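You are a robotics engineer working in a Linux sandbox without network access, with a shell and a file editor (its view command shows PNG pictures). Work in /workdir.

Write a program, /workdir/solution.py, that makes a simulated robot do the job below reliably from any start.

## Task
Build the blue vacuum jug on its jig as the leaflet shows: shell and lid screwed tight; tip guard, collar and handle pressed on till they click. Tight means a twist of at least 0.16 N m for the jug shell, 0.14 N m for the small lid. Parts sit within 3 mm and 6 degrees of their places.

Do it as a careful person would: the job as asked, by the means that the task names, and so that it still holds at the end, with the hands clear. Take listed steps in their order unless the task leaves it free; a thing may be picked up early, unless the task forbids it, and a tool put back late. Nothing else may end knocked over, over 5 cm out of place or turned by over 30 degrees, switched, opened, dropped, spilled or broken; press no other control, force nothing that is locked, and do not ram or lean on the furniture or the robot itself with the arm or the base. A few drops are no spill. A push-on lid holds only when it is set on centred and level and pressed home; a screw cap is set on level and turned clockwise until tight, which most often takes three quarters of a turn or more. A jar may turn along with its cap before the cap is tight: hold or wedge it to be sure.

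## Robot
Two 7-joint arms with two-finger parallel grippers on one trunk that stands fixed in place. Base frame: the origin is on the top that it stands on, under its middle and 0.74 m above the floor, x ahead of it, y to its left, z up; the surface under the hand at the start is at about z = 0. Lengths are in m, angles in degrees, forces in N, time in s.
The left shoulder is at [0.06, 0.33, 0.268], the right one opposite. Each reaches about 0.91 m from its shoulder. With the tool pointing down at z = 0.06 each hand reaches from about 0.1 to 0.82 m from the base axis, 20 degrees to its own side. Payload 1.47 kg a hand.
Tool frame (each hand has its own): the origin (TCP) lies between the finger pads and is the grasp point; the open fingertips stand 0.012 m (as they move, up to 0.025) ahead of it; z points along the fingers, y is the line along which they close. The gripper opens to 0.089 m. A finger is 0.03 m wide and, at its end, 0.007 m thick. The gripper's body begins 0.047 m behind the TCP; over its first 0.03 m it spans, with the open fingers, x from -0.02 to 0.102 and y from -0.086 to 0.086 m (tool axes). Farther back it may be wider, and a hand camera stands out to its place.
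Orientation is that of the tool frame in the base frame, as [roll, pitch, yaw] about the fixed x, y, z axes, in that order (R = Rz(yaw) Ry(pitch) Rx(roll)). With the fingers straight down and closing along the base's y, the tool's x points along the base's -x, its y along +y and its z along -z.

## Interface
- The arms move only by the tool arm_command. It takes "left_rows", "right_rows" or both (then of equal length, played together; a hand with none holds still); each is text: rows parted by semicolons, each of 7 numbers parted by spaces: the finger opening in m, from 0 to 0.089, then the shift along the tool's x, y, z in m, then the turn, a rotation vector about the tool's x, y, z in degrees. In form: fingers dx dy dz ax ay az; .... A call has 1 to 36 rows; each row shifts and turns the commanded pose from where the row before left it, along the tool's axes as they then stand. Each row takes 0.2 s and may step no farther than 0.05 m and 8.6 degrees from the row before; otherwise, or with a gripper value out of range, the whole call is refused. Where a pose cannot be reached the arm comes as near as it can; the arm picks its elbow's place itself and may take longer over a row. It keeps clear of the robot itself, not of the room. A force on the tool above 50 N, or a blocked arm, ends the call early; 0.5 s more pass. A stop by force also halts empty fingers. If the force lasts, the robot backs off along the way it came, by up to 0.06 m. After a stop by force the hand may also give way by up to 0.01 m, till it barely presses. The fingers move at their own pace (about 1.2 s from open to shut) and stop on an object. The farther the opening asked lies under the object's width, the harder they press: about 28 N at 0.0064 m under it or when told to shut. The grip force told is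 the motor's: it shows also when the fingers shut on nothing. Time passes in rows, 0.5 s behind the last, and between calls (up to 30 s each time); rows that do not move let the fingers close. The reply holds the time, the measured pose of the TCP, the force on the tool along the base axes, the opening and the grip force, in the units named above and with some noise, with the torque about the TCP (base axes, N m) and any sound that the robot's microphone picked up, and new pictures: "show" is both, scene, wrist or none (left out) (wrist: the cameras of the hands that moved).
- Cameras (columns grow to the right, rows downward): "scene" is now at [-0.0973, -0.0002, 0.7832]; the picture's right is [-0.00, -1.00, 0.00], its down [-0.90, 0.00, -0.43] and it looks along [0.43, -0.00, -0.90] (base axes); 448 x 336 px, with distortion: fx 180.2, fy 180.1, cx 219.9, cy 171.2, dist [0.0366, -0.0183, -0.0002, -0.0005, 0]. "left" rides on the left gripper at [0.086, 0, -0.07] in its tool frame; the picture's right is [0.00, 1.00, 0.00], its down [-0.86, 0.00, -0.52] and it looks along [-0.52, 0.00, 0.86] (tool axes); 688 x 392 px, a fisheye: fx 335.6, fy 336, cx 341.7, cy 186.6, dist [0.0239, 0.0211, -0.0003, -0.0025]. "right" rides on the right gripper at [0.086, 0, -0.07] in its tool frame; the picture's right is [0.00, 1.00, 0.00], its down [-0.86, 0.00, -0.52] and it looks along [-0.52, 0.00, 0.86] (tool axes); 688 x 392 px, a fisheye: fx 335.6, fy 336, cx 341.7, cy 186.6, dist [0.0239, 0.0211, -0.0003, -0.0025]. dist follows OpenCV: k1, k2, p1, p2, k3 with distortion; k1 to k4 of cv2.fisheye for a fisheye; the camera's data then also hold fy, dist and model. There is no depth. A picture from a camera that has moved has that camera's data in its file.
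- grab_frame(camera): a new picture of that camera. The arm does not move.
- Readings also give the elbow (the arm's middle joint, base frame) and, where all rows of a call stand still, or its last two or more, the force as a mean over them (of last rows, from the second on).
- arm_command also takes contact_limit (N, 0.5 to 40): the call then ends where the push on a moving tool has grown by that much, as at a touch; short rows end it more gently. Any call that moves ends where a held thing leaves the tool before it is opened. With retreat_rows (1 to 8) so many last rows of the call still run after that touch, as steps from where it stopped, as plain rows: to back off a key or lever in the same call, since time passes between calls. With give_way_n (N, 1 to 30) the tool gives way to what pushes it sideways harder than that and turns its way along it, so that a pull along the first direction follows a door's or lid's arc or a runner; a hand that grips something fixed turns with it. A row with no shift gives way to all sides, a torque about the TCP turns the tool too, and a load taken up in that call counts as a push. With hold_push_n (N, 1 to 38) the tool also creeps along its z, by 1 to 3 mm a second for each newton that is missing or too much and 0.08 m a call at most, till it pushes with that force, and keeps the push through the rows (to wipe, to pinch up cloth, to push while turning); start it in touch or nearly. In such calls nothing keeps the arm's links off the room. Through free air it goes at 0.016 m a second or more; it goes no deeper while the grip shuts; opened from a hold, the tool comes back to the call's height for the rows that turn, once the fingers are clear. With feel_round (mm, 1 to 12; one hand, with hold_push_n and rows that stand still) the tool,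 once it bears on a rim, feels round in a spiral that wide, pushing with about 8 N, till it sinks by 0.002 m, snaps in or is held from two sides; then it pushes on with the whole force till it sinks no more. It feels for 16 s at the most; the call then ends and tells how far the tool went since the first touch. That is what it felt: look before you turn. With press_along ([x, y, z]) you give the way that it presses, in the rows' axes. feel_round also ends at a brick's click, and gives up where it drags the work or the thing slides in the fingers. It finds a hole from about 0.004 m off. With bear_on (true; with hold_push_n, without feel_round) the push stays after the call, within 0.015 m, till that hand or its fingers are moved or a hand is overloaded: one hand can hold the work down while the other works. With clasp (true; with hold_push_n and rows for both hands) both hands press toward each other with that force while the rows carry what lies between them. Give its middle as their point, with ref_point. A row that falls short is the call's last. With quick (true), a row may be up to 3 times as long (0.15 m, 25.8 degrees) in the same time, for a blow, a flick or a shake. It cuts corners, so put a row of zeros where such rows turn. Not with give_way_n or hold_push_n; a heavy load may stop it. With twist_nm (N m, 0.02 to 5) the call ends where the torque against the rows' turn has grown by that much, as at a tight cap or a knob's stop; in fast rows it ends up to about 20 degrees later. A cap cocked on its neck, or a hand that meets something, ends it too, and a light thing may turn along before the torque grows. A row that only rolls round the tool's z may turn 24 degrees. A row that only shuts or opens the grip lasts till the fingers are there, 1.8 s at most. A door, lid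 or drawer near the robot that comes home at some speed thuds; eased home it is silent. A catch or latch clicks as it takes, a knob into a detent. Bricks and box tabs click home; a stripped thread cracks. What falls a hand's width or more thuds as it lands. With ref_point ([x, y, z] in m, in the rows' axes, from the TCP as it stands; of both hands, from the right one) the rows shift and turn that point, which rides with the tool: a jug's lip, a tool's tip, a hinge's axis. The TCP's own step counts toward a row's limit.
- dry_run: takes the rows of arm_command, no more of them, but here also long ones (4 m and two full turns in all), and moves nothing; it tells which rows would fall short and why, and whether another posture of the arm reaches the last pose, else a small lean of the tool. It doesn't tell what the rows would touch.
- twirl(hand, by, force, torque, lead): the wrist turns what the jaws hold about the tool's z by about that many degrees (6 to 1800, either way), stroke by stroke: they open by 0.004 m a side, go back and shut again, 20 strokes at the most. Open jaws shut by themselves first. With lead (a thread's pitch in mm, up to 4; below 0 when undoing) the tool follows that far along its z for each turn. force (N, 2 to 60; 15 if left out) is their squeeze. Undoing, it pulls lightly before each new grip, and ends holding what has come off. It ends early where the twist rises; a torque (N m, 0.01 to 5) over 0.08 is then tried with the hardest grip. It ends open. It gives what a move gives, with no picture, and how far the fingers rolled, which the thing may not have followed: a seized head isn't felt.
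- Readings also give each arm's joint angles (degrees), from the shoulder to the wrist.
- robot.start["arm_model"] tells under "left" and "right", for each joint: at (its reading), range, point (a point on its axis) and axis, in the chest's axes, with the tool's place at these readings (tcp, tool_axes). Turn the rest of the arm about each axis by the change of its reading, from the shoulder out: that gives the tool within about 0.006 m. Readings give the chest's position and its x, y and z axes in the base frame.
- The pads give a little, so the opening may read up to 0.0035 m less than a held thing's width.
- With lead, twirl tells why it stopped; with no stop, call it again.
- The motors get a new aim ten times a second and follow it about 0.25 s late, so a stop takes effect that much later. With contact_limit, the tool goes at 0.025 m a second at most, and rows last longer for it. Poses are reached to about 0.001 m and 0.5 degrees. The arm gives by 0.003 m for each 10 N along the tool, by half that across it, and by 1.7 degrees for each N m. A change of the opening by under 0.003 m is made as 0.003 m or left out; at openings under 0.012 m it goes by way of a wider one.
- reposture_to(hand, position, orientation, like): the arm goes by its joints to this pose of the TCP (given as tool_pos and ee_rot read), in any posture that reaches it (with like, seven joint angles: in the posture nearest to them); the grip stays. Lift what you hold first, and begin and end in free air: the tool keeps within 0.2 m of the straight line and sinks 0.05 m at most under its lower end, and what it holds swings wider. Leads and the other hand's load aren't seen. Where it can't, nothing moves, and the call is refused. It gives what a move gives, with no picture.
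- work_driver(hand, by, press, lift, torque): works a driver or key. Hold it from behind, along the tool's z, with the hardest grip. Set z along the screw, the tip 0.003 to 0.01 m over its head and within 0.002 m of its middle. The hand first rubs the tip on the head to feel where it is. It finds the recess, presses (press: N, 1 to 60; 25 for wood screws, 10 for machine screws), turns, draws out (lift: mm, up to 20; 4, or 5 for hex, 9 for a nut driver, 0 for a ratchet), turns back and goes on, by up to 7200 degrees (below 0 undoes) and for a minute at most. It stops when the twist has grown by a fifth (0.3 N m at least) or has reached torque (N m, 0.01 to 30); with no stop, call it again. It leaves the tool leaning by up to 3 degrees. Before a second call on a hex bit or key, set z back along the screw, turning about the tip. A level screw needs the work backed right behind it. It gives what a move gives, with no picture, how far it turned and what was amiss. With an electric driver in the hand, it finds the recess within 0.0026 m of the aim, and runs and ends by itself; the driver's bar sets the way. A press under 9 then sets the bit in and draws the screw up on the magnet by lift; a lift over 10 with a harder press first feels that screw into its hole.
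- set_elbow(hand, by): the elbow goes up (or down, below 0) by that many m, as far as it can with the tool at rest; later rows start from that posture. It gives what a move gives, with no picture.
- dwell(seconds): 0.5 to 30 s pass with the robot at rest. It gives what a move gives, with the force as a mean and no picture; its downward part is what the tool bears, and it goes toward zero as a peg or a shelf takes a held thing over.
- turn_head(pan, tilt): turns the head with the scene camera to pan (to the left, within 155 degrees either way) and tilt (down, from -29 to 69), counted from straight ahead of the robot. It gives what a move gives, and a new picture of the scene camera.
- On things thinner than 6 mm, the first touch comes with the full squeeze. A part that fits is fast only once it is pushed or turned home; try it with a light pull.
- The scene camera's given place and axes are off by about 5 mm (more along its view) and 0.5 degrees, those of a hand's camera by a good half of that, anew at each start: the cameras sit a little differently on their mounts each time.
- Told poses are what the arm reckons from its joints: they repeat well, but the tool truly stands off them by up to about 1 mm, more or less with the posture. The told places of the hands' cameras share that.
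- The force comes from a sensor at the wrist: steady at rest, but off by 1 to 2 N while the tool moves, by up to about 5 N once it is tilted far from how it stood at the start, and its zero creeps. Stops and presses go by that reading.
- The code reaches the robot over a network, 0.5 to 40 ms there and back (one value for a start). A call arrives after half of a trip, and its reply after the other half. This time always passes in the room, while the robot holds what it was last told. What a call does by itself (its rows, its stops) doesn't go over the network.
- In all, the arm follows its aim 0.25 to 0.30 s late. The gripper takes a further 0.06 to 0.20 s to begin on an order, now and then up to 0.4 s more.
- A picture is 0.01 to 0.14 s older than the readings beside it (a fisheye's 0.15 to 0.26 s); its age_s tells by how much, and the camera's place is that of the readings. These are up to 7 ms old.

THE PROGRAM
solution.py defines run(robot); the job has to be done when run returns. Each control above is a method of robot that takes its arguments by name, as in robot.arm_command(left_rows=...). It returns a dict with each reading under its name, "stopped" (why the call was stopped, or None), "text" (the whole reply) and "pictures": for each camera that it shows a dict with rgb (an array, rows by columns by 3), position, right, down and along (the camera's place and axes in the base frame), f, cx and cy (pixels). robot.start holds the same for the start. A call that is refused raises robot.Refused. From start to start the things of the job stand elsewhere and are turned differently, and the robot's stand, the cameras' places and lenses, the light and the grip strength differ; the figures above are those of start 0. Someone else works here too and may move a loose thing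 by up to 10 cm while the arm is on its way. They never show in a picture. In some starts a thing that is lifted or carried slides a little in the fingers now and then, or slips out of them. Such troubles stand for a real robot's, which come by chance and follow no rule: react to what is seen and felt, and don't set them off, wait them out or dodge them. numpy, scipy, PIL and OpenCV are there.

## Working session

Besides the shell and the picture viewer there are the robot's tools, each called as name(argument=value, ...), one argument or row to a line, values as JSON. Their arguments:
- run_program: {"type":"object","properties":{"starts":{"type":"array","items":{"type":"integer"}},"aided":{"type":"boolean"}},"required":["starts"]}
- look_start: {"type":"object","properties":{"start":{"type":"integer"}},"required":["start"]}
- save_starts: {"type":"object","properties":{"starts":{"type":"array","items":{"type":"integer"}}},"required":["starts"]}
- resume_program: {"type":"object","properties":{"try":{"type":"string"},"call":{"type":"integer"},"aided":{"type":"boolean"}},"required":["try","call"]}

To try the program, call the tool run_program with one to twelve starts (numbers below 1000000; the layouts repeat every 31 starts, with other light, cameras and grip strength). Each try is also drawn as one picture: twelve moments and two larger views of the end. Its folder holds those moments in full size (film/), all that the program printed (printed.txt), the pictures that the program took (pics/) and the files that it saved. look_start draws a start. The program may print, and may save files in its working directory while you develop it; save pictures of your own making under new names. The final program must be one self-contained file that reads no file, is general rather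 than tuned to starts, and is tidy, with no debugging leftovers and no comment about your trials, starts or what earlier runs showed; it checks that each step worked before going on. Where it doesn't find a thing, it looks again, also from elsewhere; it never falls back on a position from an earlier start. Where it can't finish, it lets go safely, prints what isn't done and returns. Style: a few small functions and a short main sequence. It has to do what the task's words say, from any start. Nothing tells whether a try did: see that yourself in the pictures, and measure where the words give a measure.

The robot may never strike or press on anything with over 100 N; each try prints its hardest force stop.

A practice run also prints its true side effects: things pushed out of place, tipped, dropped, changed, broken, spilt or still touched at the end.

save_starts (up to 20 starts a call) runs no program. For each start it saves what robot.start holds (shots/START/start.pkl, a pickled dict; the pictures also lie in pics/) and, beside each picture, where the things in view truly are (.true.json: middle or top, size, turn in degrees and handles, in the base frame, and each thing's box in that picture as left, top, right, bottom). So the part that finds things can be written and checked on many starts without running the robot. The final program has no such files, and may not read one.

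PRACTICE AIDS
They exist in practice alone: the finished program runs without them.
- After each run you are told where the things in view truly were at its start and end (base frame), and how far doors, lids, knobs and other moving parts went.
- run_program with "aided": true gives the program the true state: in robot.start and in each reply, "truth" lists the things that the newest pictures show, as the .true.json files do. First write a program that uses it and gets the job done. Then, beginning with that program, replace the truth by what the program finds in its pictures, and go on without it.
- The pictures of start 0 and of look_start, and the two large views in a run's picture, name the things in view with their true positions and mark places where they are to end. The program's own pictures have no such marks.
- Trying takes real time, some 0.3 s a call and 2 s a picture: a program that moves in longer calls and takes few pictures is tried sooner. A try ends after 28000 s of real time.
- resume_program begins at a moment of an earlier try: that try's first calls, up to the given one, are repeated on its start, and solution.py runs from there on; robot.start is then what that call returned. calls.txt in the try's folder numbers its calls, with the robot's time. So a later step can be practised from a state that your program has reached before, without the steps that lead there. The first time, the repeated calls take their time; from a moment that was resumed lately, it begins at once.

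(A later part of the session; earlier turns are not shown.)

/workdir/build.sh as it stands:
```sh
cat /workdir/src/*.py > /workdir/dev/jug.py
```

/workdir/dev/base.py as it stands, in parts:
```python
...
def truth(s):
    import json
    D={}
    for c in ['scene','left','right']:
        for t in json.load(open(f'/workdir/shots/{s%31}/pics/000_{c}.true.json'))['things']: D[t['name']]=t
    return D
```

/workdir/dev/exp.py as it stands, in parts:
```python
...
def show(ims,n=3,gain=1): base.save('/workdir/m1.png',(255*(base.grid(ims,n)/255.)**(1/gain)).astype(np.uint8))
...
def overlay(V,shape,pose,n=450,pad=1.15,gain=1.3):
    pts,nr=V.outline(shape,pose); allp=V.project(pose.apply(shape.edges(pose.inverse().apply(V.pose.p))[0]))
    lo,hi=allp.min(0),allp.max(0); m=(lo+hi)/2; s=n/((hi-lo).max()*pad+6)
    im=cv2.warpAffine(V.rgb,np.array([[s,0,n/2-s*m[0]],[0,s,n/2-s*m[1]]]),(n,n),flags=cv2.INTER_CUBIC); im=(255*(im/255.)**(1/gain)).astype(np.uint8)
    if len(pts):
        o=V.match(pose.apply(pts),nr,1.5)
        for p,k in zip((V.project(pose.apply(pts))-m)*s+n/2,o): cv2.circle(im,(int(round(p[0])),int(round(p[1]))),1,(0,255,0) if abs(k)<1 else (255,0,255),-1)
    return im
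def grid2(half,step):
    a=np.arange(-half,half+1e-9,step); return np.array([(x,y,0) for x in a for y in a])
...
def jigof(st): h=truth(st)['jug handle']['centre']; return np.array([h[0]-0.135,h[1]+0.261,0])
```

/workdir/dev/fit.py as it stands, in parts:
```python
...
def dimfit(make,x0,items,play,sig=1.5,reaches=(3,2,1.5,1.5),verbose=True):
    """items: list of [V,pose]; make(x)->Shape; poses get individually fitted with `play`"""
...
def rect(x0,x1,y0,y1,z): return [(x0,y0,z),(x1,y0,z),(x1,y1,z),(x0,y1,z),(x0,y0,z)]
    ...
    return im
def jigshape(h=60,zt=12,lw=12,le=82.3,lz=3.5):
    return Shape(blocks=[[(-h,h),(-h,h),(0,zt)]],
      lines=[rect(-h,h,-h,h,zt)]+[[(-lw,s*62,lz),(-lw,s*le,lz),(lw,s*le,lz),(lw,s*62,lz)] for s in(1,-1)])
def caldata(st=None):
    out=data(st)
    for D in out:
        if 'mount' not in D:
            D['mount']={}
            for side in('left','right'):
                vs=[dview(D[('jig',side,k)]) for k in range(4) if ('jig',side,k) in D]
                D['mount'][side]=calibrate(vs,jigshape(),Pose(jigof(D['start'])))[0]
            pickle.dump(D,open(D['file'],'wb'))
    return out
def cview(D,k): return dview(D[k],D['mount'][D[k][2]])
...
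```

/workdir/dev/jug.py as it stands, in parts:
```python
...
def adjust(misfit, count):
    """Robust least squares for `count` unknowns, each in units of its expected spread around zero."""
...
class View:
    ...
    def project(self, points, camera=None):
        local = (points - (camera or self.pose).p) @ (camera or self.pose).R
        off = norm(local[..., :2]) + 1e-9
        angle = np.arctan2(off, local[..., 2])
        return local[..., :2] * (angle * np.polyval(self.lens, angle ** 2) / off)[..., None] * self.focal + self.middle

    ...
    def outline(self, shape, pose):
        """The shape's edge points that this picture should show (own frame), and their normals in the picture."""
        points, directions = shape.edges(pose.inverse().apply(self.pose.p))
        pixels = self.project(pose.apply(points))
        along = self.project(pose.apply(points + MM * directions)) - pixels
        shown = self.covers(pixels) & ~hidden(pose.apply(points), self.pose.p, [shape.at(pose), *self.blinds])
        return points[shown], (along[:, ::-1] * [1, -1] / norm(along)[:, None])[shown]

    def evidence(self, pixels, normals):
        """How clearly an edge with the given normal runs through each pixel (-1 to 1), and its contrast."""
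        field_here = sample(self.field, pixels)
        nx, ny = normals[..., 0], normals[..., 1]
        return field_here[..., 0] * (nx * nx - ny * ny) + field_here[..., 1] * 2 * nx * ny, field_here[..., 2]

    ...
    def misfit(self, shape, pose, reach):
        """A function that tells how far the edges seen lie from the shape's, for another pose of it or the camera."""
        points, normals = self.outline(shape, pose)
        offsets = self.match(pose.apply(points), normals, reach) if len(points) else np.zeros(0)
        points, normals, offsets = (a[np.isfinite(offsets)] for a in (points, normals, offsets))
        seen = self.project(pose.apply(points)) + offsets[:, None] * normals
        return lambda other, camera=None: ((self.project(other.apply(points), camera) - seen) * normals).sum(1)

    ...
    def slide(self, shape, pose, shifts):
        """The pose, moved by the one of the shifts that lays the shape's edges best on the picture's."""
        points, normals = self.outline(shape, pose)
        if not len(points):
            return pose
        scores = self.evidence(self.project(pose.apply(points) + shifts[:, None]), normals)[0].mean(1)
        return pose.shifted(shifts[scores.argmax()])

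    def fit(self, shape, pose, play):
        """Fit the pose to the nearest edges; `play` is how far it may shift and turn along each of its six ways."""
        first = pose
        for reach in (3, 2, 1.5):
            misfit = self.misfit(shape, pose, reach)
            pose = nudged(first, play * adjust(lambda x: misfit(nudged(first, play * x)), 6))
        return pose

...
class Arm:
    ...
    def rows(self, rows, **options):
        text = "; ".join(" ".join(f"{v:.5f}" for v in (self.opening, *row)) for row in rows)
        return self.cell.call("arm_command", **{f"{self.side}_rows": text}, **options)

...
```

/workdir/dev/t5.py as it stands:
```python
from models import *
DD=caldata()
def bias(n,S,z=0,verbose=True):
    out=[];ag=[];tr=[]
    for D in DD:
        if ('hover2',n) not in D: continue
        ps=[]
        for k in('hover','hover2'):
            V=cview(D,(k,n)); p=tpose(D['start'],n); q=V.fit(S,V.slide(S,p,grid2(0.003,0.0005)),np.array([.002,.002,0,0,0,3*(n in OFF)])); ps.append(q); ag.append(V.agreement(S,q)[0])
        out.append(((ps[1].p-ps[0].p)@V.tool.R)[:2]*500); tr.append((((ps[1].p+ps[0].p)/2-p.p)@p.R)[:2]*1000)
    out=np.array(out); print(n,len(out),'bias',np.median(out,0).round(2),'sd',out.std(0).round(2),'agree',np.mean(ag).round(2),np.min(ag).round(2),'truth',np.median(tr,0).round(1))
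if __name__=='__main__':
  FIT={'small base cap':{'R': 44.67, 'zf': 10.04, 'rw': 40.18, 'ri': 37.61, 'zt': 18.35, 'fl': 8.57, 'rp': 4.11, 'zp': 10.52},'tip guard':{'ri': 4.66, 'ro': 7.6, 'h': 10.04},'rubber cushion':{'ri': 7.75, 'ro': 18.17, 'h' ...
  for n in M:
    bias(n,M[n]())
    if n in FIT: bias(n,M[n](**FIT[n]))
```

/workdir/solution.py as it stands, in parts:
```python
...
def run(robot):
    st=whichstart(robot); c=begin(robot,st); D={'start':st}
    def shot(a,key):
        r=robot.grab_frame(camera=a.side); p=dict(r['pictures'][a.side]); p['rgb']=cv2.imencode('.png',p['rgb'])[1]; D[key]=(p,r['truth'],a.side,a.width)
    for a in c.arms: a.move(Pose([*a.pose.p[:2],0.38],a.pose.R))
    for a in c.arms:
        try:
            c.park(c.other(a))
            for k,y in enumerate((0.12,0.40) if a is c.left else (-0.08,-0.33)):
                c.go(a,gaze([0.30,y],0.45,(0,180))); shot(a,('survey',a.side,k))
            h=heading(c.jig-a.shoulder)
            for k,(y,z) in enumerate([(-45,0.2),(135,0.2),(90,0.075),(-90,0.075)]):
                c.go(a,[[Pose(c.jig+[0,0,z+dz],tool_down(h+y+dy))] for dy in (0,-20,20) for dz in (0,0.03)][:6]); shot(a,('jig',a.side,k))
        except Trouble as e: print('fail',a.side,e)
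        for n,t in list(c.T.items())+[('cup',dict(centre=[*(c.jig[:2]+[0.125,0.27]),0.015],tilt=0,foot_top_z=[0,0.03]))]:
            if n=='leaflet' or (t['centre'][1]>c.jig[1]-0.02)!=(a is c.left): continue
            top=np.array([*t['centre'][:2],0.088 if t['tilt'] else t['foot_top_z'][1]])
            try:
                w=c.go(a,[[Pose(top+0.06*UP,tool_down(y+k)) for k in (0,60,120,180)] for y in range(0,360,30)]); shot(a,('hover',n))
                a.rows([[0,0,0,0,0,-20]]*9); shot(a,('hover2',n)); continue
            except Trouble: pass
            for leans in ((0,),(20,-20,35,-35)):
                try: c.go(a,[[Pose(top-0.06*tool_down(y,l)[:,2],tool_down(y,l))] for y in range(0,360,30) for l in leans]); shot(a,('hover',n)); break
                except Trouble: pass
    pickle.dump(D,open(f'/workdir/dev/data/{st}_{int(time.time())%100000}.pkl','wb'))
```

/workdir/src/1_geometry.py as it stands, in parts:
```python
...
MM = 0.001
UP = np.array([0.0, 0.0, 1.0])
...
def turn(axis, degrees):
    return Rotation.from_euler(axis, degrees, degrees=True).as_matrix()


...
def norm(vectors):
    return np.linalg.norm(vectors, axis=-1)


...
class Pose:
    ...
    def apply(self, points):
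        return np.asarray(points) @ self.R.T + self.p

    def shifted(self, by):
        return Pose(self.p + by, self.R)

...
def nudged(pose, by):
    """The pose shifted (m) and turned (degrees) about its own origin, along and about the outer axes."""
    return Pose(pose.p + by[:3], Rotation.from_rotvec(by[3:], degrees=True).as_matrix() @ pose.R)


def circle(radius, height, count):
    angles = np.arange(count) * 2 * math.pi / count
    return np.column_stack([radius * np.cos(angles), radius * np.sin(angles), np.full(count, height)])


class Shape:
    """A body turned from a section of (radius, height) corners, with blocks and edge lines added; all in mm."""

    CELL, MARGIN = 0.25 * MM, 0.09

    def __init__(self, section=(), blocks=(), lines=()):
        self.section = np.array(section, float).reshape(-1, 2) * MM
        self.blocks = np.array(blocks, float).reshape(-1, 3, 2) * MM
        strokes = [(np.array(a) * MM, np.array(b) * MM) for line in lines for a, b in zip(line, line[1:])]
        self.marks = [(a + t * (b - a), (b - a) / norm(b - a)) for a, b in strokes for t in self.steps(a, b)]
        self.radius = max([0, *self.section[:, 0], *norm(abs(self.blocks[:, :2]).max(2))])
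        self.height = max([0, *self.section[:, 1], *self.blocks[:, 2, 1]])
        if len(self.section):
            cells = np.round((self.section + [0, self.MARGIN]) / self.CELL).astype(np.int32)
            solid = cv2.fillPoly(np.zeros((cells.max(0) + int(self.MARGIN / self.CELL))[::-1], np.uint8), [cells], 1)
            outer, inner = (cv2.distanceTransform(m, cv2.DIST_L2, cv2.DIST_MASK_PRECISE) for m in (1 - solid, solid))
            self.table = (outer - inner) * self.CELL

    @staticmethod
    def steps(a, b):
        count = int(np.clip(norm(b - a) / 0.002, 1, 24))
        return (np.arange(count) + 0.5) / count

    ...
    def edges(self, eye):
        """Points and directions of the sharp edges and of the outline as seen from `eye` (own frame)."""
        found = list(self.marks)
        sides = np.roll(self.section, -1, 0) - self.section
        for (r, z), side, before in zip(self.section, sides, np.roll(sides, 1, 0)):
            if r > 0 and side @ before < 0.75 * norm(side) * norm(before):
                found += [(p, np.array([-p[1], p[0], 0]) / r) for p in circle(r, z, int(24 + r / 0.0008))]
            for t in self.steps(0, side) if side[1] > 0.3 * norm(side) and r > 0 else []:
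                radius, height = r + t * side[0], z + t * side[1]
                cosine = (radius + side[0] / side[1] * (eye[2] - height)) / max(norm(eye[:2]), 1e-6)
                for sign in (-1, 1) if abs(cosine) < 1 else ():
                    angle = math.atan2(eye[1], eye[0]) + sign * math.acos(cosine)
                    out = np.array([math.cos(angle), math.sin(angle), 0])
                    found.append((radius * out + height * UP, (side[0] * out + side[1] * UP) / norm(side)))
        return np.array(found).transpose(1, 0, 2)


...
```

```bash
cd /workdir && python3 - <<'E'
s=open('src/1_geometry.py').read()
old=s[s.index('class Shape:'):s.index('        self.radius = max')]
new='''class Shape:
    """A body turned from a section of (radius, height) corners, with blocks added, and the edges that it shows:
    round rims (radius, height) and lines through points. All are given in mm."""

    CELL, MARGIN = 0.25 * MM, 0.09

    def __init__(self, section=(), rims=(), blocks=(), lines=()):
        self.section = np.array(section, float).reshape(-1, 2) * MM
        self.blocks = np.array(blocks, float).reshape(-1, 3, 2) * MM
        strokes = [(np.array(a) * MM, np.array(b) * MM) for line in lines for a, b in zip(line, line[1:])]
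        self.marks = [(a + t * (b - a), (b - a) / norm(b - a)) for a, b in strokes for t in self.steps(a, b)]
        self.marks += [(p * MM, np.cross(UP, p) / r) for r, z in rims for p in circle(r, z, int(12 + 2 * r))]
'''
s=s.replace(old,new)
old=s[s.index('        sides = np.roll(self.section'):s.index('            for t in self.steps(0, side)')]
s=s.replace(old,'        for (r, z), side in zip(self.section, np.roll(self.section, -1, 0) - self.section):\n')
s=s.replace('"""Points and directions of the sharp edges and of the outline as seen from `eye` (own frame)."""','"""Points and directions of the edges and of the outline as seen from `eye` (own frame)."""')
s=s.replace('np.clip(norm(b - a) / 0.002, 1, 24)','np.clip(norm(b - a) / 0.0025, 1, 30)')
open('src/1_geometry.py','w').write(s)
s=open('dev/fit.py').read()
s=s.replace("def jigshape(h=60,zt=12,","def jigshape(h=60,zt=11.4,").replace("le=82.3,lz=3.5","le=82.3,lz=3").replace("if 'mount' not in D:","if D.get('ver')!=2:\n            D['ver']=2")
open('dev/fit.py','w').write(s)
E
sh build.sh; cd dev; cat > models.py <<'E'
from fit import *
def tube(ri,ro,z0,z1): return [(ri,z0),(ro,z0),(ro,z1),(ri,z1)]
def cap(R=43.5,zf=12,rw=40,ri=37.5,zt=20,fl=10,rb=43.5): return Shape([(0,0),(R,0),(R,zf),(rw,zf),(rw,zt),(ri,zt),(ri,fl),(0,fl)],[(rb,0),(R,zf),(rw,zt),(ri,zt),(ri,fl)])
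def guard(ri=5,ro=7.5,h=11): return Shape(tube(ri,ro,0,h),[(ro,0),(ro,h),(ri,h)])
def cushion(ri=8,ro=18,h=12): return Shape(tube(ri,ro,0,h),[(ro,0),(ro,h),(ri,h)])
def gasket(ri=14.3,ro=22,h=11): return Shape([(19.5,0),(ro,0),(ro,h),(ri,h),(ri,8.5),(19.5,8.5)],[(ro,0),(ro,h),(ri,h)])
def ring(ri=26.3,ro=30.7,h=4.5): return Shape(tube(ri,ro,0,h),[(ri,h),(ro,h)])
def strainer(rb=12.5,rt=13.5,R=21,ri=12,h=42): return Shape([(0,0),(rb,0),(rt,h-2),(R,h-2),(R,h),(ri,h),(ri,2),(0,2)],[(rb,0),(R,h),(ri,h)])
def collar(R=29,ri=22.5,h=35,rl=16,zl=12,tip=42,sw=14,x0=30,x1=43.5,w=7.5,zs=26,hw=4,hx=36.5,zt=35):
    return Shape([(26,0),(R,0),(R,h),(ri,h),(ri,zl),(rl,zl),(rl,10),(26,10)],[(R,0),(R,h),(ri,h),(rl,zl)],blocks=[[(-x1,-28),(-w,w),(12,zs)],[(20,36),(-6,6),(27,h-1)]],
      lines=[[(25.4,-sw,h),(tip,0,zt),(25.4,sw,h)],[(-x0,-w,zs),(-x1,-w,zs),(-x1,w,zs),(-x0,w,zs)],rect(-hx-hw,-hx+hw,-hw,hw,zs)])
def lid(R=29.5,z0=12,z1=25,x0=3,x1=43,w=7,zl=31.5,zb=27):
    return Shape([(0,0),(21,0),(21,z0),(R,z0),(R,z1),(0,z1)],[(R,z0),(R,z1)],blocks=[[(-x1,x0),(-w,w),(z1,min(zl,zb))]],lines=[[(-x1+4,-w,zl),(x0,-w,zb),(x0,w,zb),(-x1+4,w,zl)],[(-x1,-3,zl),(-x1,3,zl)]])
def cup(R=41,ri=37,h=30,fl=12,rh=7): return Shape([(rh,0),(R,0),(R,h),(ri,h),(ri,fl),(rh,fl)],[(R,0),(R,h),(ri,h),(ri,fl),(rh,fl)])
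M={'small base cap':cap,'tip guard':guard,'rubber cushion':cushion,'neck gasket':gasket,'trim ring':ring,'short strainer':strainer,'spout collar':collar,'small lid':lid,'cup':cup}
import inspect
def defaults(f): return {k:v.default for k,v in inspect.signature(f).parameters.items()}
OFF={'small lid':0.007,'spout collar':0.001}
def tpose(st,n):
    if n=='cup': return Pose(jigof(st)+[0.125,0.27,0])
    t=truth(st)[n]; R=turn('z',t['yaw']); return Pose(np.array([*t['centre'][:2],0])+R[:,0]*OFF.get(n,0),R)
def joint(vs,S,p,play,half=0.002):
    sh=grid2(half,0.0005); sc=0
    for V in vs:
        pts,nr=V.outline(S,p); sc=sc+V.evidence(V.project(p.apply(pts)+sh[:,None]),nr)[0].mean(1)
    q=first=p.shifted(sh[sc.argmax()])
    for reach in(3,2,1.5):
        ms=[V.misfit(S,q,reach) for V in vs]; q=nudged(first,play*adjust(lambda x:np.concatenate([m(nudged(first,play*x)) for m in ms]),6))
    return q
E
cat > t4.py <<'E'
from models import *
from t5 import bias
DD=caldata(); ims=[]
for n in sys.argv[1:]:
    n=[k for k in M if n in k][0]; f=M[n]; x=defaults(f)
    G_=[([cview(D,(k,n)) for k in('hover','hover2')],tpose(D['start'],n)) for D in DD if ('hover2',n) in D and not(n=='cup' and D['start'] in(21,26))]
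    for it in range(2):
        S=f(**x); items=[]
        for vs,p in G_:
            q=joint(vs,S,p,np.array([.002,.002,0,0,0,2*(n in OFF)])); items+=[[V,q] for V in vs]
        x=dimfit(f,x,items,np.zeros(6),reaches=(4,3,2) if it==0 else (2,1.5),verbose=it)
    S=f(**x); bias(n,S)
    ims+=([overlay(V,S,p,280,1.05) for V,p in items]*6)[:6]
show(ims,6)
E
time python3 t4.py cap guard cushion gasket ring strainer collar lid cup; python3 -c "
import cv2; a=cv2.imread('../m1.png'); cv2.imwrite('../m1.png',a[280*4:])"
```

```text
{'R': 43.93, 'zf': 12.14, 'rw': 39.45, 'ri': 37.23, 'zt': 20.26, 'fl': 10.53, 'rb': 43.44} sd [0.03 0.11 0.02 0.03 0.04 0.08 1.5 ] mad 0.48
small base cap 4 bias [-0.06  0.2 ] sd [0.27 0.33] agree 0.87 0.74 truth [0.1 0. ]
{'ri': 4.82, 'ro': 7.41, 'h': 10.89} sd [0.04 0.03 0.06] mad 0.41
tip guard 5 bias [-0.04 -0.08] sd [0.16 0.22] agree 0.94 0.9 truth [-0.2 -0.4]
{'ri': 7.97, 'ro': 18.01, 'h': 11.96} sd [0.05 0.04 0.08] mad 0.55
rubber cushion 2 bias [-0.15 -0.27] sd [0.01 0.11] agree 0.86 0.79 truth [-0.3  0.1]
{'ri': 14.61, 'ro': 22.18, 'h': 10.74} sd [0.03 0.02 0.05] mad 0.45
neck gasket 6 bias [ 0.27 -0.14] sd [0.36 0.31] agree 0.89 0.83 truth [0.  0.2]
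{'ri': 26.16, 'ro': 30.8, 'h': 4.13} sd [0.04 0.03 0.05] mad 0.52
trim ring 4 bias [0.78 0.51] sd [1.17 0.8 ] agree 0.89 0.73 truth [ 0.3 -0.1]
{'rb': 12.88, 'rt': 14.51, 'R': 21.18, 'ri': 12.37, 'h': 41.98} sd [0.06 0.79 0.03 0.03 0.05] mad 0.46
short strainer 6 bias [ 0.18 -0.01] sd [0.66 0.34] agree 0.93 0.87 truth [ 0.5 -0.4]
{'R': 29.43, 'ri': 22.46, 'h': 34.97, 'rl': 15.54, 'zl': 14.45, 'tip': 43.43, 'sw': 14.39, 'x0': 30.0, 'x1': 43.99, 'w': 7.81, 'zs': 25.5, 'hw': 4.06, 'hx': 36.81, 'zt': 35.14} sd [0.02 0.03 0.05 0.07 0.2  0.26 0.18 1.5  0.13 0.08 0.13 0.08 0.12 0.26] mad 0.74
spout collar 7 bias [0.73 0.1 ] sd [0.46 0.41] agree 0.51 0.39 truth [-0.1 -0.1]
{'R': 30.06, 'z0': 14.2, 'z1': 24.72, 'x0': 3.43, 'x1': 44.34, 'w': 6.99, 'zl': 31.06, 'zb': 27.22} sd [0.02 0.15 0.06 0.13 0.16 0.04 0.16 0.16] mad 0.46
small lid 7 bias [-0.1  -0.06] sd [0.82 0.43] agree 0.83 0.75 truth [-0.2 -0.2]
{'R': 41.07, 'ri': 36.96, 'h': 31.08, 'fl': 12.14, 'rh': 6.95} sd [0.03 0.03 0.07 0.11 0.05] mad 0.82
cup 4 bias [-0.88  0.08] sd [0.48 0.47] agree 0.46 0.4 truth [-0.1 -0.3]
real	0m52.989s
user	0m52.990s
sys	0m0.716s
```

View /workdir/m1.png

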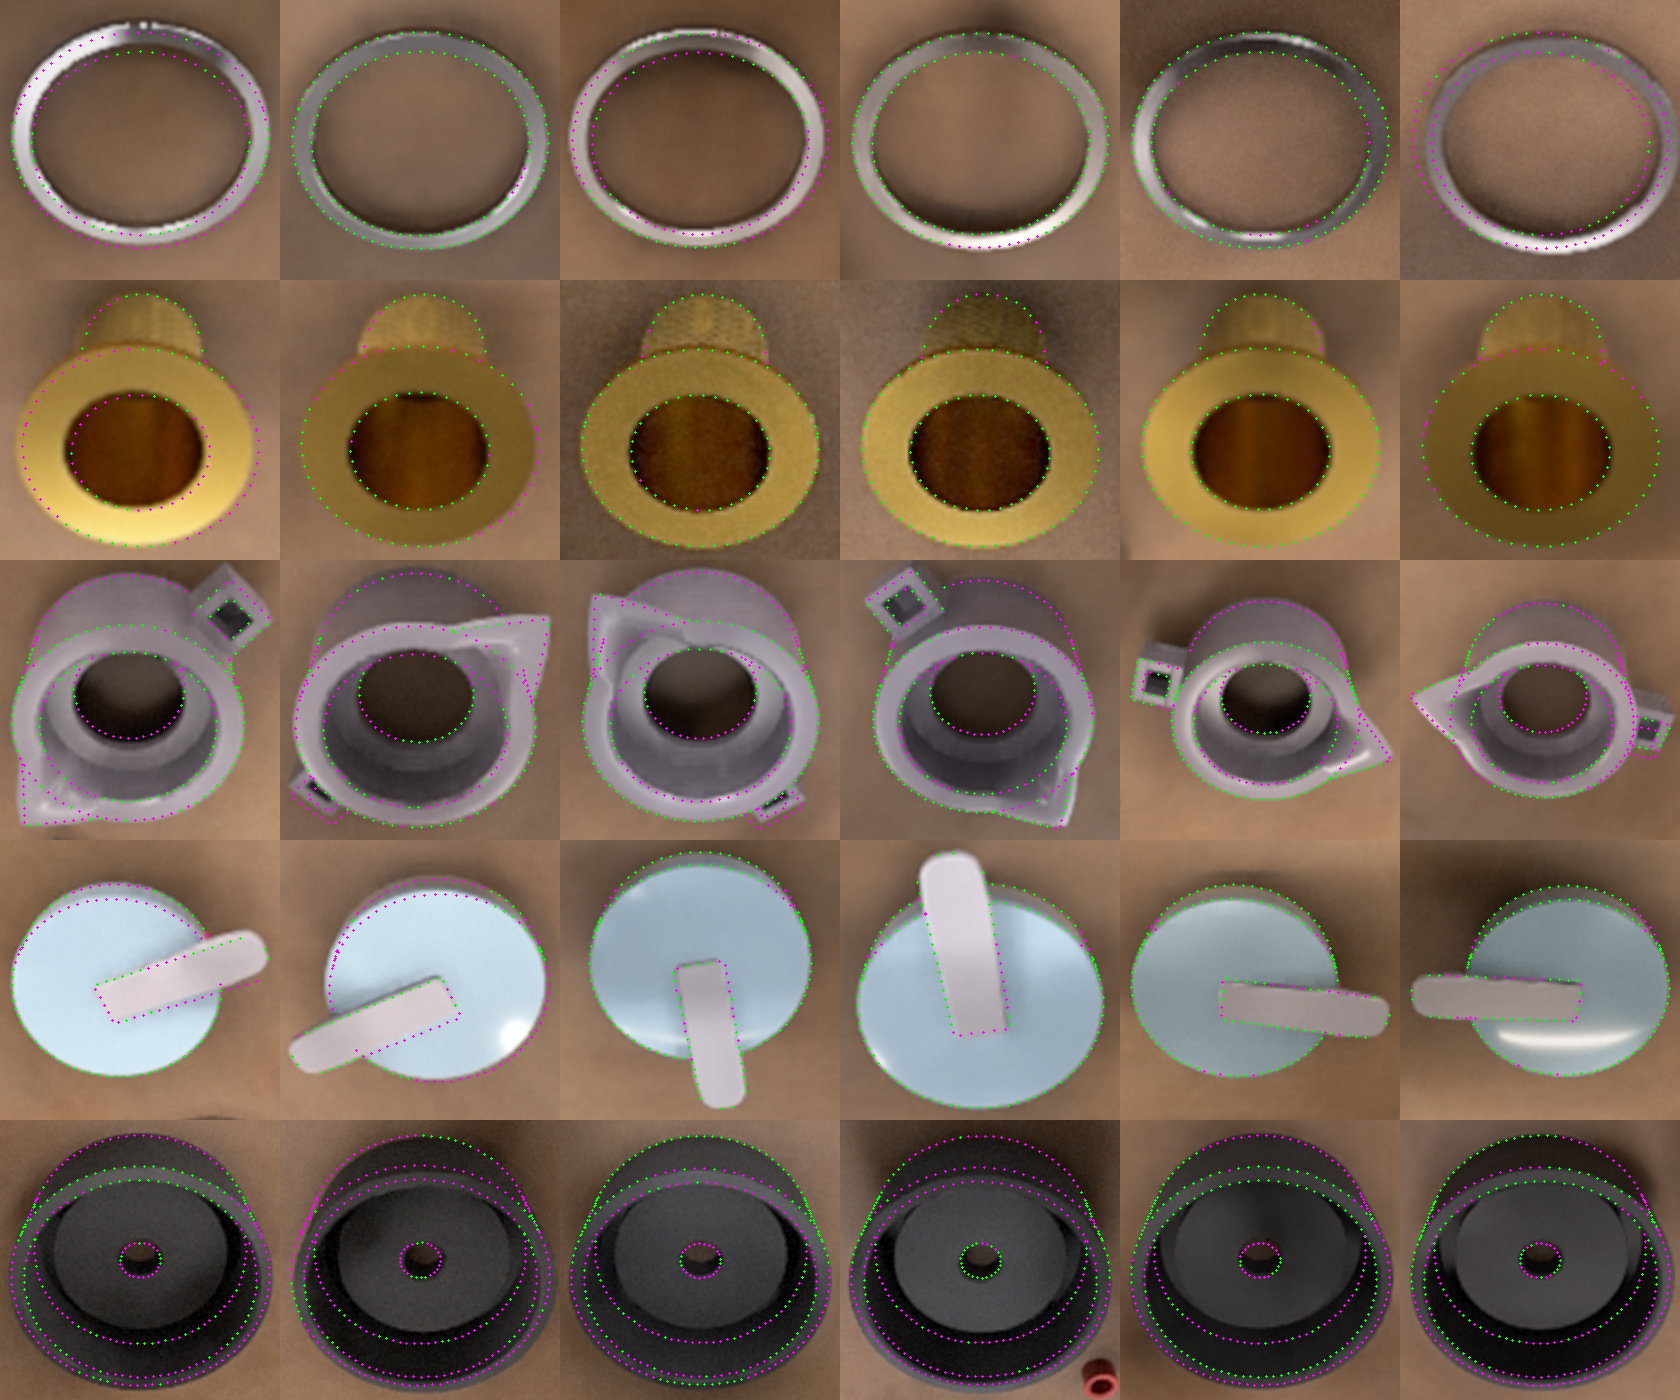

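```bash
cd /workdir/dev && cat > t6.py <<'E'
from models import *
DD=caldata()
for D in DD:
  for side in('left','right'):
    o=[]
    for n in M:
        if ('hover2',n) not in D or D[('hover',n)][2]!=side or n in('cup','spout collar'): continue
        S=M[n](); ps=[]
        for k in('hover','hover2'):
            V=cview(D,(k,n)); p=tpose(D['start'],n); q=V.fit(S,V.slide(S,p,grid2(0.004,0.0005)),np.array([.002,.002,0,0,0,3*(n in OFF)])); ps.append(q)
        o.append(n[-4:]+str((((ps[1].p-ps[0].p)@V.tool.R)[:2]*500).round(1))+str(((ps[0].p-p.p)[:2]*1000).round(1))+str(((ps[1].p-p.p)[:2]*1000).round(1)))
    if o:
        vs=[cview(D,('jig',side,k)) for k in range(4)]; S=jigshape(); J=Pose(jigof(D['start']))
        print(D['start'],side,(D['mount'][side].p*1000).round(1),' '.join(o))
        print('      jig',[((V.fit(S,J,np.array([.002,.002,0,0,0,1])).p-J.p)[:2]*1000).round(1).tolist() for V in vs])
E
python3 t6.py; grep -n "" ../runs/035_start36/log.txt | sed -n '60,66p' | cut -c1-250
```

```text
15 left [-0.4  1.3 -3.1] sket[0.8 0.4][-0.2  0.1][-0.2  1.8]
      jig [[0.1, 0.5], [0.2, 0.8], [0.1, -0.2], [0.3, 0.2]]
15 right [ 2.9  0.3 -1.8] iner[ 0.5 -0.7][-0.9 -0. ][-1.9 -1.4]  lid[ 0.7 -0.5][-0.2 -2.2][-0.4 -0.4]
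      jig [[0.3, -0.5], [0.7, -0.5], [0.8, -0.9], [0.9, -0.9]]
17 left [ 4.  -1.6  2.2] uard[ 0.1 -0.3][ 0.4 -0.3][0.6 0.2] sket[-0.1 -0.2][0.  0.1][-0.1 -0.3] iner[-0.  -0.3][ 0.2 -0.1][-0.3 -0.2]
      jig [[-0.3, -0.7], [-0.1, -0.3], [0.8, -0.8], [0.8, -0.7]]
17 right [-1.5  1.9 -2. ] ring[1.2 0.1][ 0.8 -1.8][-0.3  0.5]  lid[-0.3 -0.2][0.7 0.3][ 1.4 -0. ]
      jig [[0.4, -0.1], [0.3, 0.4], [0.8, -0.2], [1.0, -0.0]]
21 left [ 2.8  1.  -1.9]  cap[0.  0.1][0.5 0.8][0.6 0.7] uard[-0.3  0.1][0.5 0.2][ 0.  -0.3] hion[-0.1 -0.2][ 0.3 -0. ][-0.1  0.2] sket[ 0.2 -0.2][0.  0.3][-0.1  0.9]  lid[-0.3 -0.3][ 0.4 -0.4][-0.2  0.2]
      jig [[0.1, -0.2], [-0.0, -0.0], [0.1, -0.2], [0.1, -0.1]]
21 right [ 1.4  0.2 -2.1] iner[0.1 0.2][-0.4 -0.9][-0.4 -0.4]
      jig [[0.1, -0.4], [0.3, -0.8], [-0.1, -0.9], [-0.1, -1.1]]
22 left [ 1.9 -2.  -0.7]  cap[ 0.6 -0.3][ 0.2 -0.9][0.3 0.4] uard[-0.2 -0.1][ 0.7 -0.2][ 0.3 -0.3] sket[ 0.4 -0.2][0.5 0.6][-0.4  0.2]
      jig [[-0.0, -0.3], [-0.2, -0.2], [-0.2, -0.2], [-0.2, -0.1]]
22 right [ 1.5 -1.3  1.1] hion[-0.1 -0.4][-0.1 -0.1][-0.9 -0.4] iner[0.6 0.1][-0.6 -0.6][-1.   0.6]  lid[ 0.1 -0.1][-0.8  0.6][-0.7  0.8]
      jig [[-0.0, 0.2], [-0.1, -0.0], [-0.3, -0.2], [-0.3, -0.3]]
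26 left [ 2.7  0.6 -0.3]  cap[0.1 0.6][ 0.9 -0. ][-0.3 -0.2] sket[0.6 0.5][-1.2 -0.9][ 0.3 -0.3]
      jig [[0.1, -0.5], [-0.2, -0.5], [-0.3, -0.5], [-0.3, -0.4]]
26 right [-1.2 -1.  -8.2] ring[ 0.6 -0.5][ 0.6 -0.4][-0.5  0.8]  lid[-0.2 -0.2][0.2 1.2][-0.2  0.7]
      jig [[-0.7, 0.4], [-0.3, 0.4], [-0.0, -0.4], [0.1, -0.4]]
5 left [-2.5 -0.6 -4.4]  cap[-0.3  0.4][0.  0.2][-0.2 -0.7] uard[-0.1  0.4][0.3 0.7][ 0.5 -0.1]
      jig [[-0.1, -0.6], [0.0, -0.2], [0.1, -0.9], [0.1, -0.9]]
5 right [3.  0.1 0.3] ring[-0.3  1.5][-0.5 -2. ][1.6 0.3] iner[-0.8 -0.2][-0.8  2. ][-0.3  0.4]  lid[-2.1  0.9][-2.3  0.2][1.8 2. ]
      jig [[0.2, -2.2], [0.3, 1.7], [0.6, 1.5], [0.7, 1.5]]
9 left [ 3.2  1.1 -2.2] uard[ 0.1 -0.1][-0.2 -0.8][-0.2 -0.6] sket[ 0.9 -0.1][ 0.  -0.5][1.6 0.6]
      jig [[-0.1, -0.6], [-0.3, -0.2], [-0.4, 0.6], [-0.4, 0.5]]
9 right [ 3.  -2.3  2.3] ring[2.8 1. ][ 2.4 -3.3][-1.4  1.2] iner[1.2 0.1][ 0.1 -0.9][-0.9  1.3]  lid[0.7 0.6][ 1.4 -0.2][-0.3  0.1]
      jig [[-0.0, 0.3], [-0.1, 0.4], [0.2, 0.0], [0.1, 0.1]]
60:go 0.35 5 [68. 29.  0. 98.  0. 52. 70.] 4.4
61:reposture_to {} r 87.9 [0.3183, -0.1075, 0.1151] [180.0, 0.1, -29.8] F [0.2, 0.1, 0.4] M [-0.01, 0.03, 0.0] w 0.0889 0.0 
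62:reposture_to {} r 88.9 [0.3187, -0.1772, 0.0649] [-179.9, 0.3, -29.8] F [-0.1, 0.0, 0.2] M [0.0, 0.0, 0.0] w 0.0889 0.2 
63:go 3.4 11 [ 30. -14.   0. 163.   0.  31.  60.] 2.8
64:arm_command {} r 92.2 [0.3186, -0.1782, 0.0652] [179.9, 0.2, 150.0] F [0.3, 0.0, 0.1] M [0.0, 0.04, 0.0] w 0.0889 0.1 
65:reposture_to {} r 97.8 [0.1504, -0.0127, 0.1024] [-180.0, 0.0, -59.9] F [0.1, 0.0, 0.2] M [0.01, 0.01, 0.0] w 0.0889 0.1 
66:go 1.34 10 [ 74. -15.   0. 155.   0.  39. 134.] 4.1
```

```bash
cd /workdir && mkdir -p dev/data_old && mv dev/data/* dev/data_old/ && python3 - <<'E'
s=open('solution.py').read()
s=s.replace("r=robot.grab_frame(camera=a.side);","r=a.rows([np.zeros(6)],show='wrist');").replace("for k in (0,60,120,180)","for k in range(0,181,20)")
open('solution.py','w').write(s)
E
```

```text
(no output)
```

run_program(
  starts=[62,64,68,70,75,90,92],
  aided=true,
)

```text
start 62: the program ran to its end; ended at 145 s after 80 calls; force stops 0; side effects: none; picture: runs/036_start62/film.png
truly, at the start (base frame, m): small base cap middle [0.16, 0.216, 0.01], turned -117.0 degrees; rubber cushion middle [0.395, -0.102, 0.006], turned -141.0 degrees; glass liner middle [0.225, 0.063, 0.068], turned -109.0 degrees; neck gasket middle [0.329, 0.274, 0.006], turned 102.0 degrees; trim ring middle [0.103, -0.168, 0.002], turned -49.0 degrees; short strainer middle [0.126, -0.071, 0.021], turned 15.0 degrees; tip guard middle [0.19, -0.008, 0.006], turned -40.0 degrees; jug shell middle [0.393, 0.097, 0.043], turned 67.0 degrees; spout collar middle [0.326, -0.294, 0.018], turned 28.0 degrees; jug handle middle [0.415, -0.351, 0.064], turned 90.0 degrees; small lid middle [0.364, -0.434, 0.016], turned 177.0 degrees; leaflet middle [0.584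, -0.09, 0.133], turned -90.0 degrees
truly, at the end (base frame, m): small base cap middle [0.16, 0.216, 0.01], turned -117.0 degrees; rubber cushion middle [0.395, -0.102, 0.006], turned -141.0 degrees; glass liner middle [0.225, 0.063, 0.068], turned -109.0 degrees; neck gasket middle [0.329, 0.274, 0.006], turned 102.0 degrees; trim ring middle [0.103, -0.168, 0.002], turned -49.0 degrees; short strainer middle [0.126, -0.071, 0.021], turned 15.0 degrees; jug shell middle [0.393, 0.097, 0.043], turned 67.0 degrees; spout collar middle [0.326, -0.294, 0.018], turned 28.0 degrees; jug handle middle [0.415, -0.351, 0.064], turned 90.0 degrees; small lid middle [0.364, -0.434, 0.016], turned 177.0 degrees; leaflet middle [0.584, -0.09, 0.133], turned -90.0 degrees

start 64: the program ran to its end; ended at 132 s after 78 calls; force stops 0; side effects: none; picture: runs/036_start64/film.png
truly, at the start (base frame, m): small base cap middle [0.156, 0.213, 0.01], turned 122.0 degrees; rubber cushion middle [0.232, 0.354, 0.006], turned 27.0 degrees; glass liner middle [0.356, 0.448, 0.068], turned -151.0 degrees; neck gasket middle [0.358, 0.022, 0.006], turned 89.0 degrees; trim ring middle [0.199, -0.096, 0.002], turned -42.0 degrees; short strainer middle [0.105, -0.142, 0.021], turned 133.0 degrees; tip guard middle [0.412, 0.342, 0.006], turned 133.0 degrees; jug shell middle [0.302, 0.2, 0.043], turned -162.0 degrees; spout collar middle [0.322, -0.13, 0.018], turned -133.0 degrees; jug handle middle [0.365, -0.251, 0.064], turned 90.0 degrees; small lid middle [0.213, -0.346, 0.016], turned -66.0 degrees; leaflet middle [0.534, 0.01, 0.133], turned -90.0 degrees
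truly, at the end (base frame, m): small base cap middle [0.156, 0.213, 0.01], turned 122.0 degrees; rubber cushion middle [0.232, 0.354, 0.006], turned 27.0 degrees; glass liner middle [0.356, 0.448, 0.068], turned -151.0 degrees; neck gasket middle [0.358, 0.022, 0.006], turned 89.0 degrees; trim ring middle [0.199, -0.096, 0.002], turned -42.0 degrees; short strainer middle [0.105, -0.142, 0.021], turned 133.0 degrees; tip guard middle [0.412, 0.342, 0.006], turned 133.0 degrees; jug shell middle [0.302, 0.2, 0.043], turned -162.0 degrees; spout collar middle [0.322, -0.13, 0.018], turned -133.0 degrees; jug handle middle [0.365, -0.251, 0.064], turned 90.0 degrees; small lid middle [0.213, -0.346, 0.016], turned -66.0 degrees

start 68: the program ran to its end; ended at 140 s after 78 calls; force stops 0; side effects: none; picture: runs/036_start68/film.png
truly, at the start (base frame, m): small base cap middle [0.357, 0.224, 0.01], turned 176.0 degrees; rubber cushion middle [0.122, 0.202, 0.006], turned -57.0 degrees; glass liner middle [0.216, 0.276, 0.068], turned -113.0 degrees; neck gasket middle [0.178, 0.408, 0.006], turned -147.0 degrees; trim ring middle [0.095, -0.074, 0.002], turned -51.0 degrees; short strainer middle [0.101, 0.064, 0.021], turned 77.0 degrees; tip guard middle [0.395, 0.09, 0.006], turned -21.0 degrees; jug shell middle [0.468, 0.409, 0.043], turned 111.0 degrees; spout collar middle [0.254, -0.131, 0.018], turned -135.0 degrees; jug handle middle [0.365, -0.201, 0.064], turned 90.0 degrees; small lid middle [0.138, -0.183, 0.016], turned -53.0 degrees; leaflet middle [0.534, 0.06, 0.133], turned -90.0 degrees
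truly, at the end (base frame, m): small base cap middle [0.357, 0.224, 0.01], turned 176.0 degrees; rubber cushion middle [0.122, 0.202, 0.006], turned -57.0 degrees; glass liner middle [0.216, 0.276, 0.068], turned -113.0 degrees; neck gasket middle [0.178, 0.408, 0.006], turned -147.0 degrees; trim ring middle [0.095, -0.074, 0.002], turned -51.0 degrees; short strainer middle [0.101, 0.064, 0.021], turned 77.0 degrees; tip guard middle [0.395, 0.09, 0.006], turned -21.0 degrees; jug shell middle [0.468, 0.409, 0.043], turned 111.0 degrees; spout collar middle [0.254, -0.131, 0.018], turned -135.0 degrees; jug handle middle [0.365, -0.201, 0.064], turned 90.0 degrees; small lid middle [0.138, -0.183, 0.016], turned -53.0 degrees

start 70: the program ran to its end; ended at 139 s after 74 calls; force stops 0; side effects: none; picture: runs/036_start70/film.png
truly, at the start (base frame, m): small base cap middle [0.369, -0.106, 0.01], turned 72.0 degrees; rubber cushion middle [0.162, 0.303, 0.006], turned -57.0 degrees; glass liner middle [0.485, 0.311, 0.068], turned -117.0 degrees; neck gasket middle [0.402, 0.184, 0.006], turned -55.0 degrees; trim ring middle [0.245, -0.168, 0.002], turned -58.0 degrees; short strainer middle [0.189, -0.011, 0.021], turned 99.0 degrees; tip guard middle [0.323, 0.164, 0.006], turned -1.0 degrees; jug shell middle [0.204, 0.224, 0.043], turned 94.0 degrees; spout collar middle [0.273, -0.297, 0.018], turned -71.0 degrees; jug handle middle [0.415, -0.251, 0.064], turned 90.0 degrees; small lid middle [0.496, -0.39, 0.016], turned 126.0 degrees; leaflet middle [0.566, 0.016, 0.133], turned -89.0 degrees
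truly, at the end (base frame, m): small base cap middle [0.369, -0.106, 0.01], turned 72.0 degrees; rubber cushion middle [0.162, 0.303, 0.006], turned -57.0 degrees; glass liner middle [0.485, 0.311, 0.068], turned -117.0 degrees; neck gasket middle [0.402, 0.184, 0.006], turned -55.0 degrees; trim ring middle [0.245, -0.168, 0.002], turned -58.0 degrees; short strainer middle [0.189, -0.011, 0.021], turned 99.0 degrees; tip guard middle [0.323, 0.164, 0.006], turned -1.0 degrees; jug shell middle [0.204, 0.224, 0.043], turned 94.0 degrees; spout collar middle [0.273, -0.297, 0.018], turned -71.0 degrees; jug handle middle [0.415, -0.251, 0.064], turned 90.0 degrees; small lid middle [0.496, -0.39, 0.016], turned 126.0 degrees; leaflet middle [0.566, 0.016, 0.133], turned -89.0 degrees

start 75: the program ran to its end; ended at 141 s after 79 calls; force stops 0; side effects: none; picture: runs/036_start75/film.png
truly, at the start (base frame, m): small base cap middle [0.219, 0.377, 0.01], turned -154.0 degrees; rubber cushion middle [0.374, -0.073, 0.006], turned 129.0 degrees; glass liner middle [0.405, 0.28, 0.072], turned -90.0 degrees; neck gasket middle [0.345, 0.382, 0.006], turned 75.0 degrees; trim ring middle [0.128, 0.052, 0.002], turned 159.0 degrees; short strainer middle [0.416, -0.374, 0.021], turned 96.0 degrees; tip guard middle [0.485, 0.292, 0.006], turned -15.0 degrees; jug shell middle [0.396, 0.129, 0.043], turned -13.0 degrees; spout collar middle [0.288, -0.137, 0.018], turned 1.0 degrees; jug handle middle [0.415, -0.251, 0.064], turned 90.0 degrees; small lid middle [0.229, -0.301, 0.016], turned 43.0 degrees; leaflet middle [0.584, 0.01, 0.133], turned -90.0 degrees
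truly, at the end (base frame, m): small base cap middle [0.219, 0.377, 0.01], turned -154.0 degrees; rubber cushion middle [0.374, -0.073, 0.006], turned 129.0 degrees; glass liner middle [0.405, 0.28, 0.072], turned -90.0 degrees; neck gasket middle [0.345, 0.382, 0.006], turned 75.0 degrees; trim ring middle [0.128, 0.052, 0.002], turned 159.0 degrees; short strainer middle [0.416, -0.374, 0.021], turned 96.0 degrees; tip guard middle [0.485, 0.292, 0.006], turned -15.0 degrees; jug shell middle [0.396, 0.129, 0.043], turned -13.0 degrees; spout collar middle [0.288, -0.137, 0.018], turned 1.0 degrees; jug handle middle [0.415, -0.251, 0.064], turned 90.0 degrees; small lid middle [0.229, -0.301, 0.016], turned 43.0 degrees

start 90: the program ran to its end; ended at 140 s after 76 calls; force stops 0; side effects: none; picture: runs/036_start90/film.png
truly, at the start (base frame, m): small base cap middle [0.117, -0.037, 0.01], turned -170.0 degrees; rubber cushion middle [0.405, 0.07, 0.006], turned 83.0 degrees; glass liner middle [0.316, 0.103, 0.068], turned 160.0 degrees; neck gasket middle [0.301, 0.191, 0.006], turned -106.0 degrees; trim ring middle [0.388, -0.225, 0.002], turned 157.0 degrees; short strainer middle [0.222, -0.23, 0.021], turned -155.0 degrees; tip guard middle [0.212, 0.012, 0.006], turned -108.0 degrees; jug shell middle [0.094, 0.173, 0.043], turned 169.0 degrees; spout collar middle [0.416, -0.097, 0.018], turned -64.0 degrees; jug handle middle [0.415, -0.351, 0.064], turned 90.0 degrees; small lid middle [0.307, -0.459, 0.016], turned 5.0 degrees; leaflet middle [0.584, -0.09, 0.133], turned -90.0 degrees
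truly, at the end (base frame, m): small base cap middle [0.117, -0.037, 0.01], turned -170.0 degrees; rubber cushion middle [0.405, 0.07, 0.006], turned 83.0 degrees; glass liner middle [0.316, 0.103, 0.068], turned 160.0 degrees; neck gasket middle [0.301, 0.191, 0.006], turned -106.0 degrees; trim ring middle [0.388, -0.225, 0.002], turned 157.0 degrees; short strainer middle [0.222, -0.23, 0.021], turned -155.0 degrees; jug shell middle [0.094, 0.173, 0.043], turned 169.0 degrees; spout collar middle [0.416, -0.097, 0.018], turned -64.0 degrees; jug handle middle [0.415, -0.351, 0.064], turned 90.0 degrees; small lid middle [0.307, -0.459, 0.016], turned 5.0 degrees

start 92: the program ran to its end; ended at 139 s after 78 calls; force stops 0; side effects: none; picture: runs/036_start92/film.png
truly, at the start (base frame, m): small base cap middle [0.087, 0.091, 0.01], turned -180.0 degrees; rubber cushion middle [0.201, 0.27, 0.006], turned 27.0 degrees; glass liner middle [0.375, -0.01, 0.044], turned 102.0 degrees; neck gasket middle [0.266, 0.384, 0.006], turned 33.0 degrees; trim ring middle [0.184, 0.109, 0.002], turned 162.0 degrees; short strainer middle [0.502, -0.27, 0.021], turned 69.0 degrees; tip guard middle [0.424, 0.392, 0.006], turned -144.0 degrees; jug shell middle [0.315, 0.146, 0.043], turned -169.0 degrees; spout collar middle [0.274, -0.209, 0.018], turned 84.0 degrees; jug handle middle [0.365, -0.301, 0.064], turned 90.0 degrees; small lid middle [0.265, -0.323, 0.016], turned 153.0 degrees; leaflet middle [0.52, -0.007, 0.133], turned -92.0 degrees
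truly, at the end (base frame, m): small base cap middle [0.087, 0.091, 0.01], turned -180.0 degrees; rubber cushion middle [0.201, 0.27, 0.006], turned 27.0 degrees; glass liner middle [0.375, -0.01, 0.044], turned 102.0 degrees; neck gasket middle [0.266, 0.384, 0.006], turned 33.0 degrees; trim ring middle [0.184, 0.109, 0.002], turned 162.0 degrees; short strainer middle [0.502, -0.27, 0.021], turned 69.0 degrees; tip guard middle [0.424, 0.392, 0.006], turned -144.0 degrees; jug shell middle [0.315, 0.146, 0.043], turned -169.0 degrees; spout collar middle [0.274, -0.209, 0.018], turned 84.0 degrees; jug handle middle [0.365, -0.301, 0.064], turned 90.0 degrees; small lid middle [0.265, -0.323, 0.016], turned 153.0 degrees; leaflet middle [0.52, -0.007, 0.133], turned -92.0 degrees
```

```bash
cd /workdir/dev && python3 t6.py
```

```text
0 left [1.2 0.1 1.8] hion[ 0.4 -0. ][-0.1 -0.3][0.6 0.1] sket[0.2 0. ][ 0.2 -0.7][ 0.1 -0.2] iner[0.1 0.2][ 0.5 -0.5][ 0.8 -0.7]
      jig [[0.3, -0.7], [0.3, -0.5], [0.4, -0.7], [0.4, -0.7]]
0 right [ 0.6 -0.8 -1.8]  lid[-0.  -0.2][0.1 0.1][-0.2  0.1]
      jig [[0.3, -0.6], [0.1, -0.5], [0.1, -0.3], [0.1, -0.2]]
13 left [ 2.5 -1.  -3.2] ring[0.6 0.2][-0.8 -1. ][ 0.2 -0.1]
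      jig [[-0.6, -0.7], [-0.6, -0.6], [-0.4, -0.6], [-0.4, -0.5]]
13 right [ 0.9 -1.1 -1.2] hion[ 0.7 -0. ][ 0.2 -0.9][-0.5  0.2] iner[0.6 0. ][-0.5 -0.9][-0.4  0.3]  lid[ 0.1 -0.1][0.3 0.1][-0.1  0. ]
      jig [[-0.9, -0.7], [-0.8, -0.1], [-0.4, -0.7], [-0.4, -0.6]]
28 left [ 1.6 -1.   0.9] uard[-0.1  0.1][0.  0.3][-0.2  0.2]
      jig [[0.6, -0.4], [0.4, -0.3], [0.4, -0.0], [0.4, -0.1]]
28 right [ 1.5 -2.  -1. ] ring[ 0.4 -0.2][-0.2 -0.6][-1.1 -0.5] iner[ 0.5 -0.2][-1.5 -0.6][-2.6 -1.1]  lid[ 0.3 -0.6][-0.6  0.5][-1.9  1.1]
      jig [[-1.5, -0.7], [-0.6, -0.4], [-0.2, -1.0], [-0.2, -0.9]]
2 left [1.1 2.2 2.1] sket[0.6 0.2][-0.1 -0. ][1.2 0.2]
      jig [[0.3, -0.5], [0.4, -0.1], [0.8, -0.3], [0.7, -0.1]]
2 right [-1.9 -2.  -4.8] ring[ 0.5 -0.2][0.  0.1][-0.8  0.8] iner[ 0.5 -0.1][0.3 0.5][-0.4 -0.2]
      jig [[-0.4, 0.0], [-0.3, 0.2], [-0.1, -0.1], [-0.1, -0.1]]
30 left [-2.5 -0.8 -4.4] uard[0.2 0.2][-0.8 -0.8][-0.3 -0.5] sket[0.6 0.2][-0.1 -0.9][0.3 0.3]
      jig [[-0.2, -0.2], [-0.4, -0.1], [-0.2, -0.2], [-0.2, -0.2]]
30 right [ 1.3  0.8 -1.1]  lid[-0.2 -0.1][-0.6  0.8][-0.3  0.5]
      jig [[-0.0, -0.2], [-0.1, -0.1], [0.0, -0.1], [-0.0, -0.1]]
6 left [ 2.6 -0.6 -1.7]  cap[0.6 0.1][ 0.2 -0.4][0.4 0.7] uard[0.1 0. ][ 0.1 -0.1][ 0.3 -0.3]
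      jig [[0.3, -0.1], [0.3, 0.0], [0.3, -0.2], [0.3, -0.0]]
6 right [ 0.6 -0.5  0.2]  lid[0.1 0.1][0.7 0. ][0.5 0.1]
      jig [[-0.4, 0.2], [-0.5, 0.6], [-0.0, 0.4], [-0.0, 0.5]]
8 left [-0.5  2.  -2.7] sket[0.4 0.2][-0.1  0.1][0.8 0.1]
      jig [[0.8, 0.4], [0.8, 0.5], [0.9, 0.5], [0.9, 0.4]]
8 right [ 1.3  0.9 -3.9]  cap[0.7 0. ][ 0.4 -0. ][-0.3  1.2] ring[ 0.3 -0.2][0.7 0.4][0.  0.1] iner[ 0.3 -0.3][0.1 0.5][-0.8  0.2]  lid[-0.  -0.1][-0.4  1.4][-0.6  1.3]
      jig [[-0.4, 0.3], [-0.5, 0.6], [-0.1, 0.6], [-0.2, 0.7]]
```

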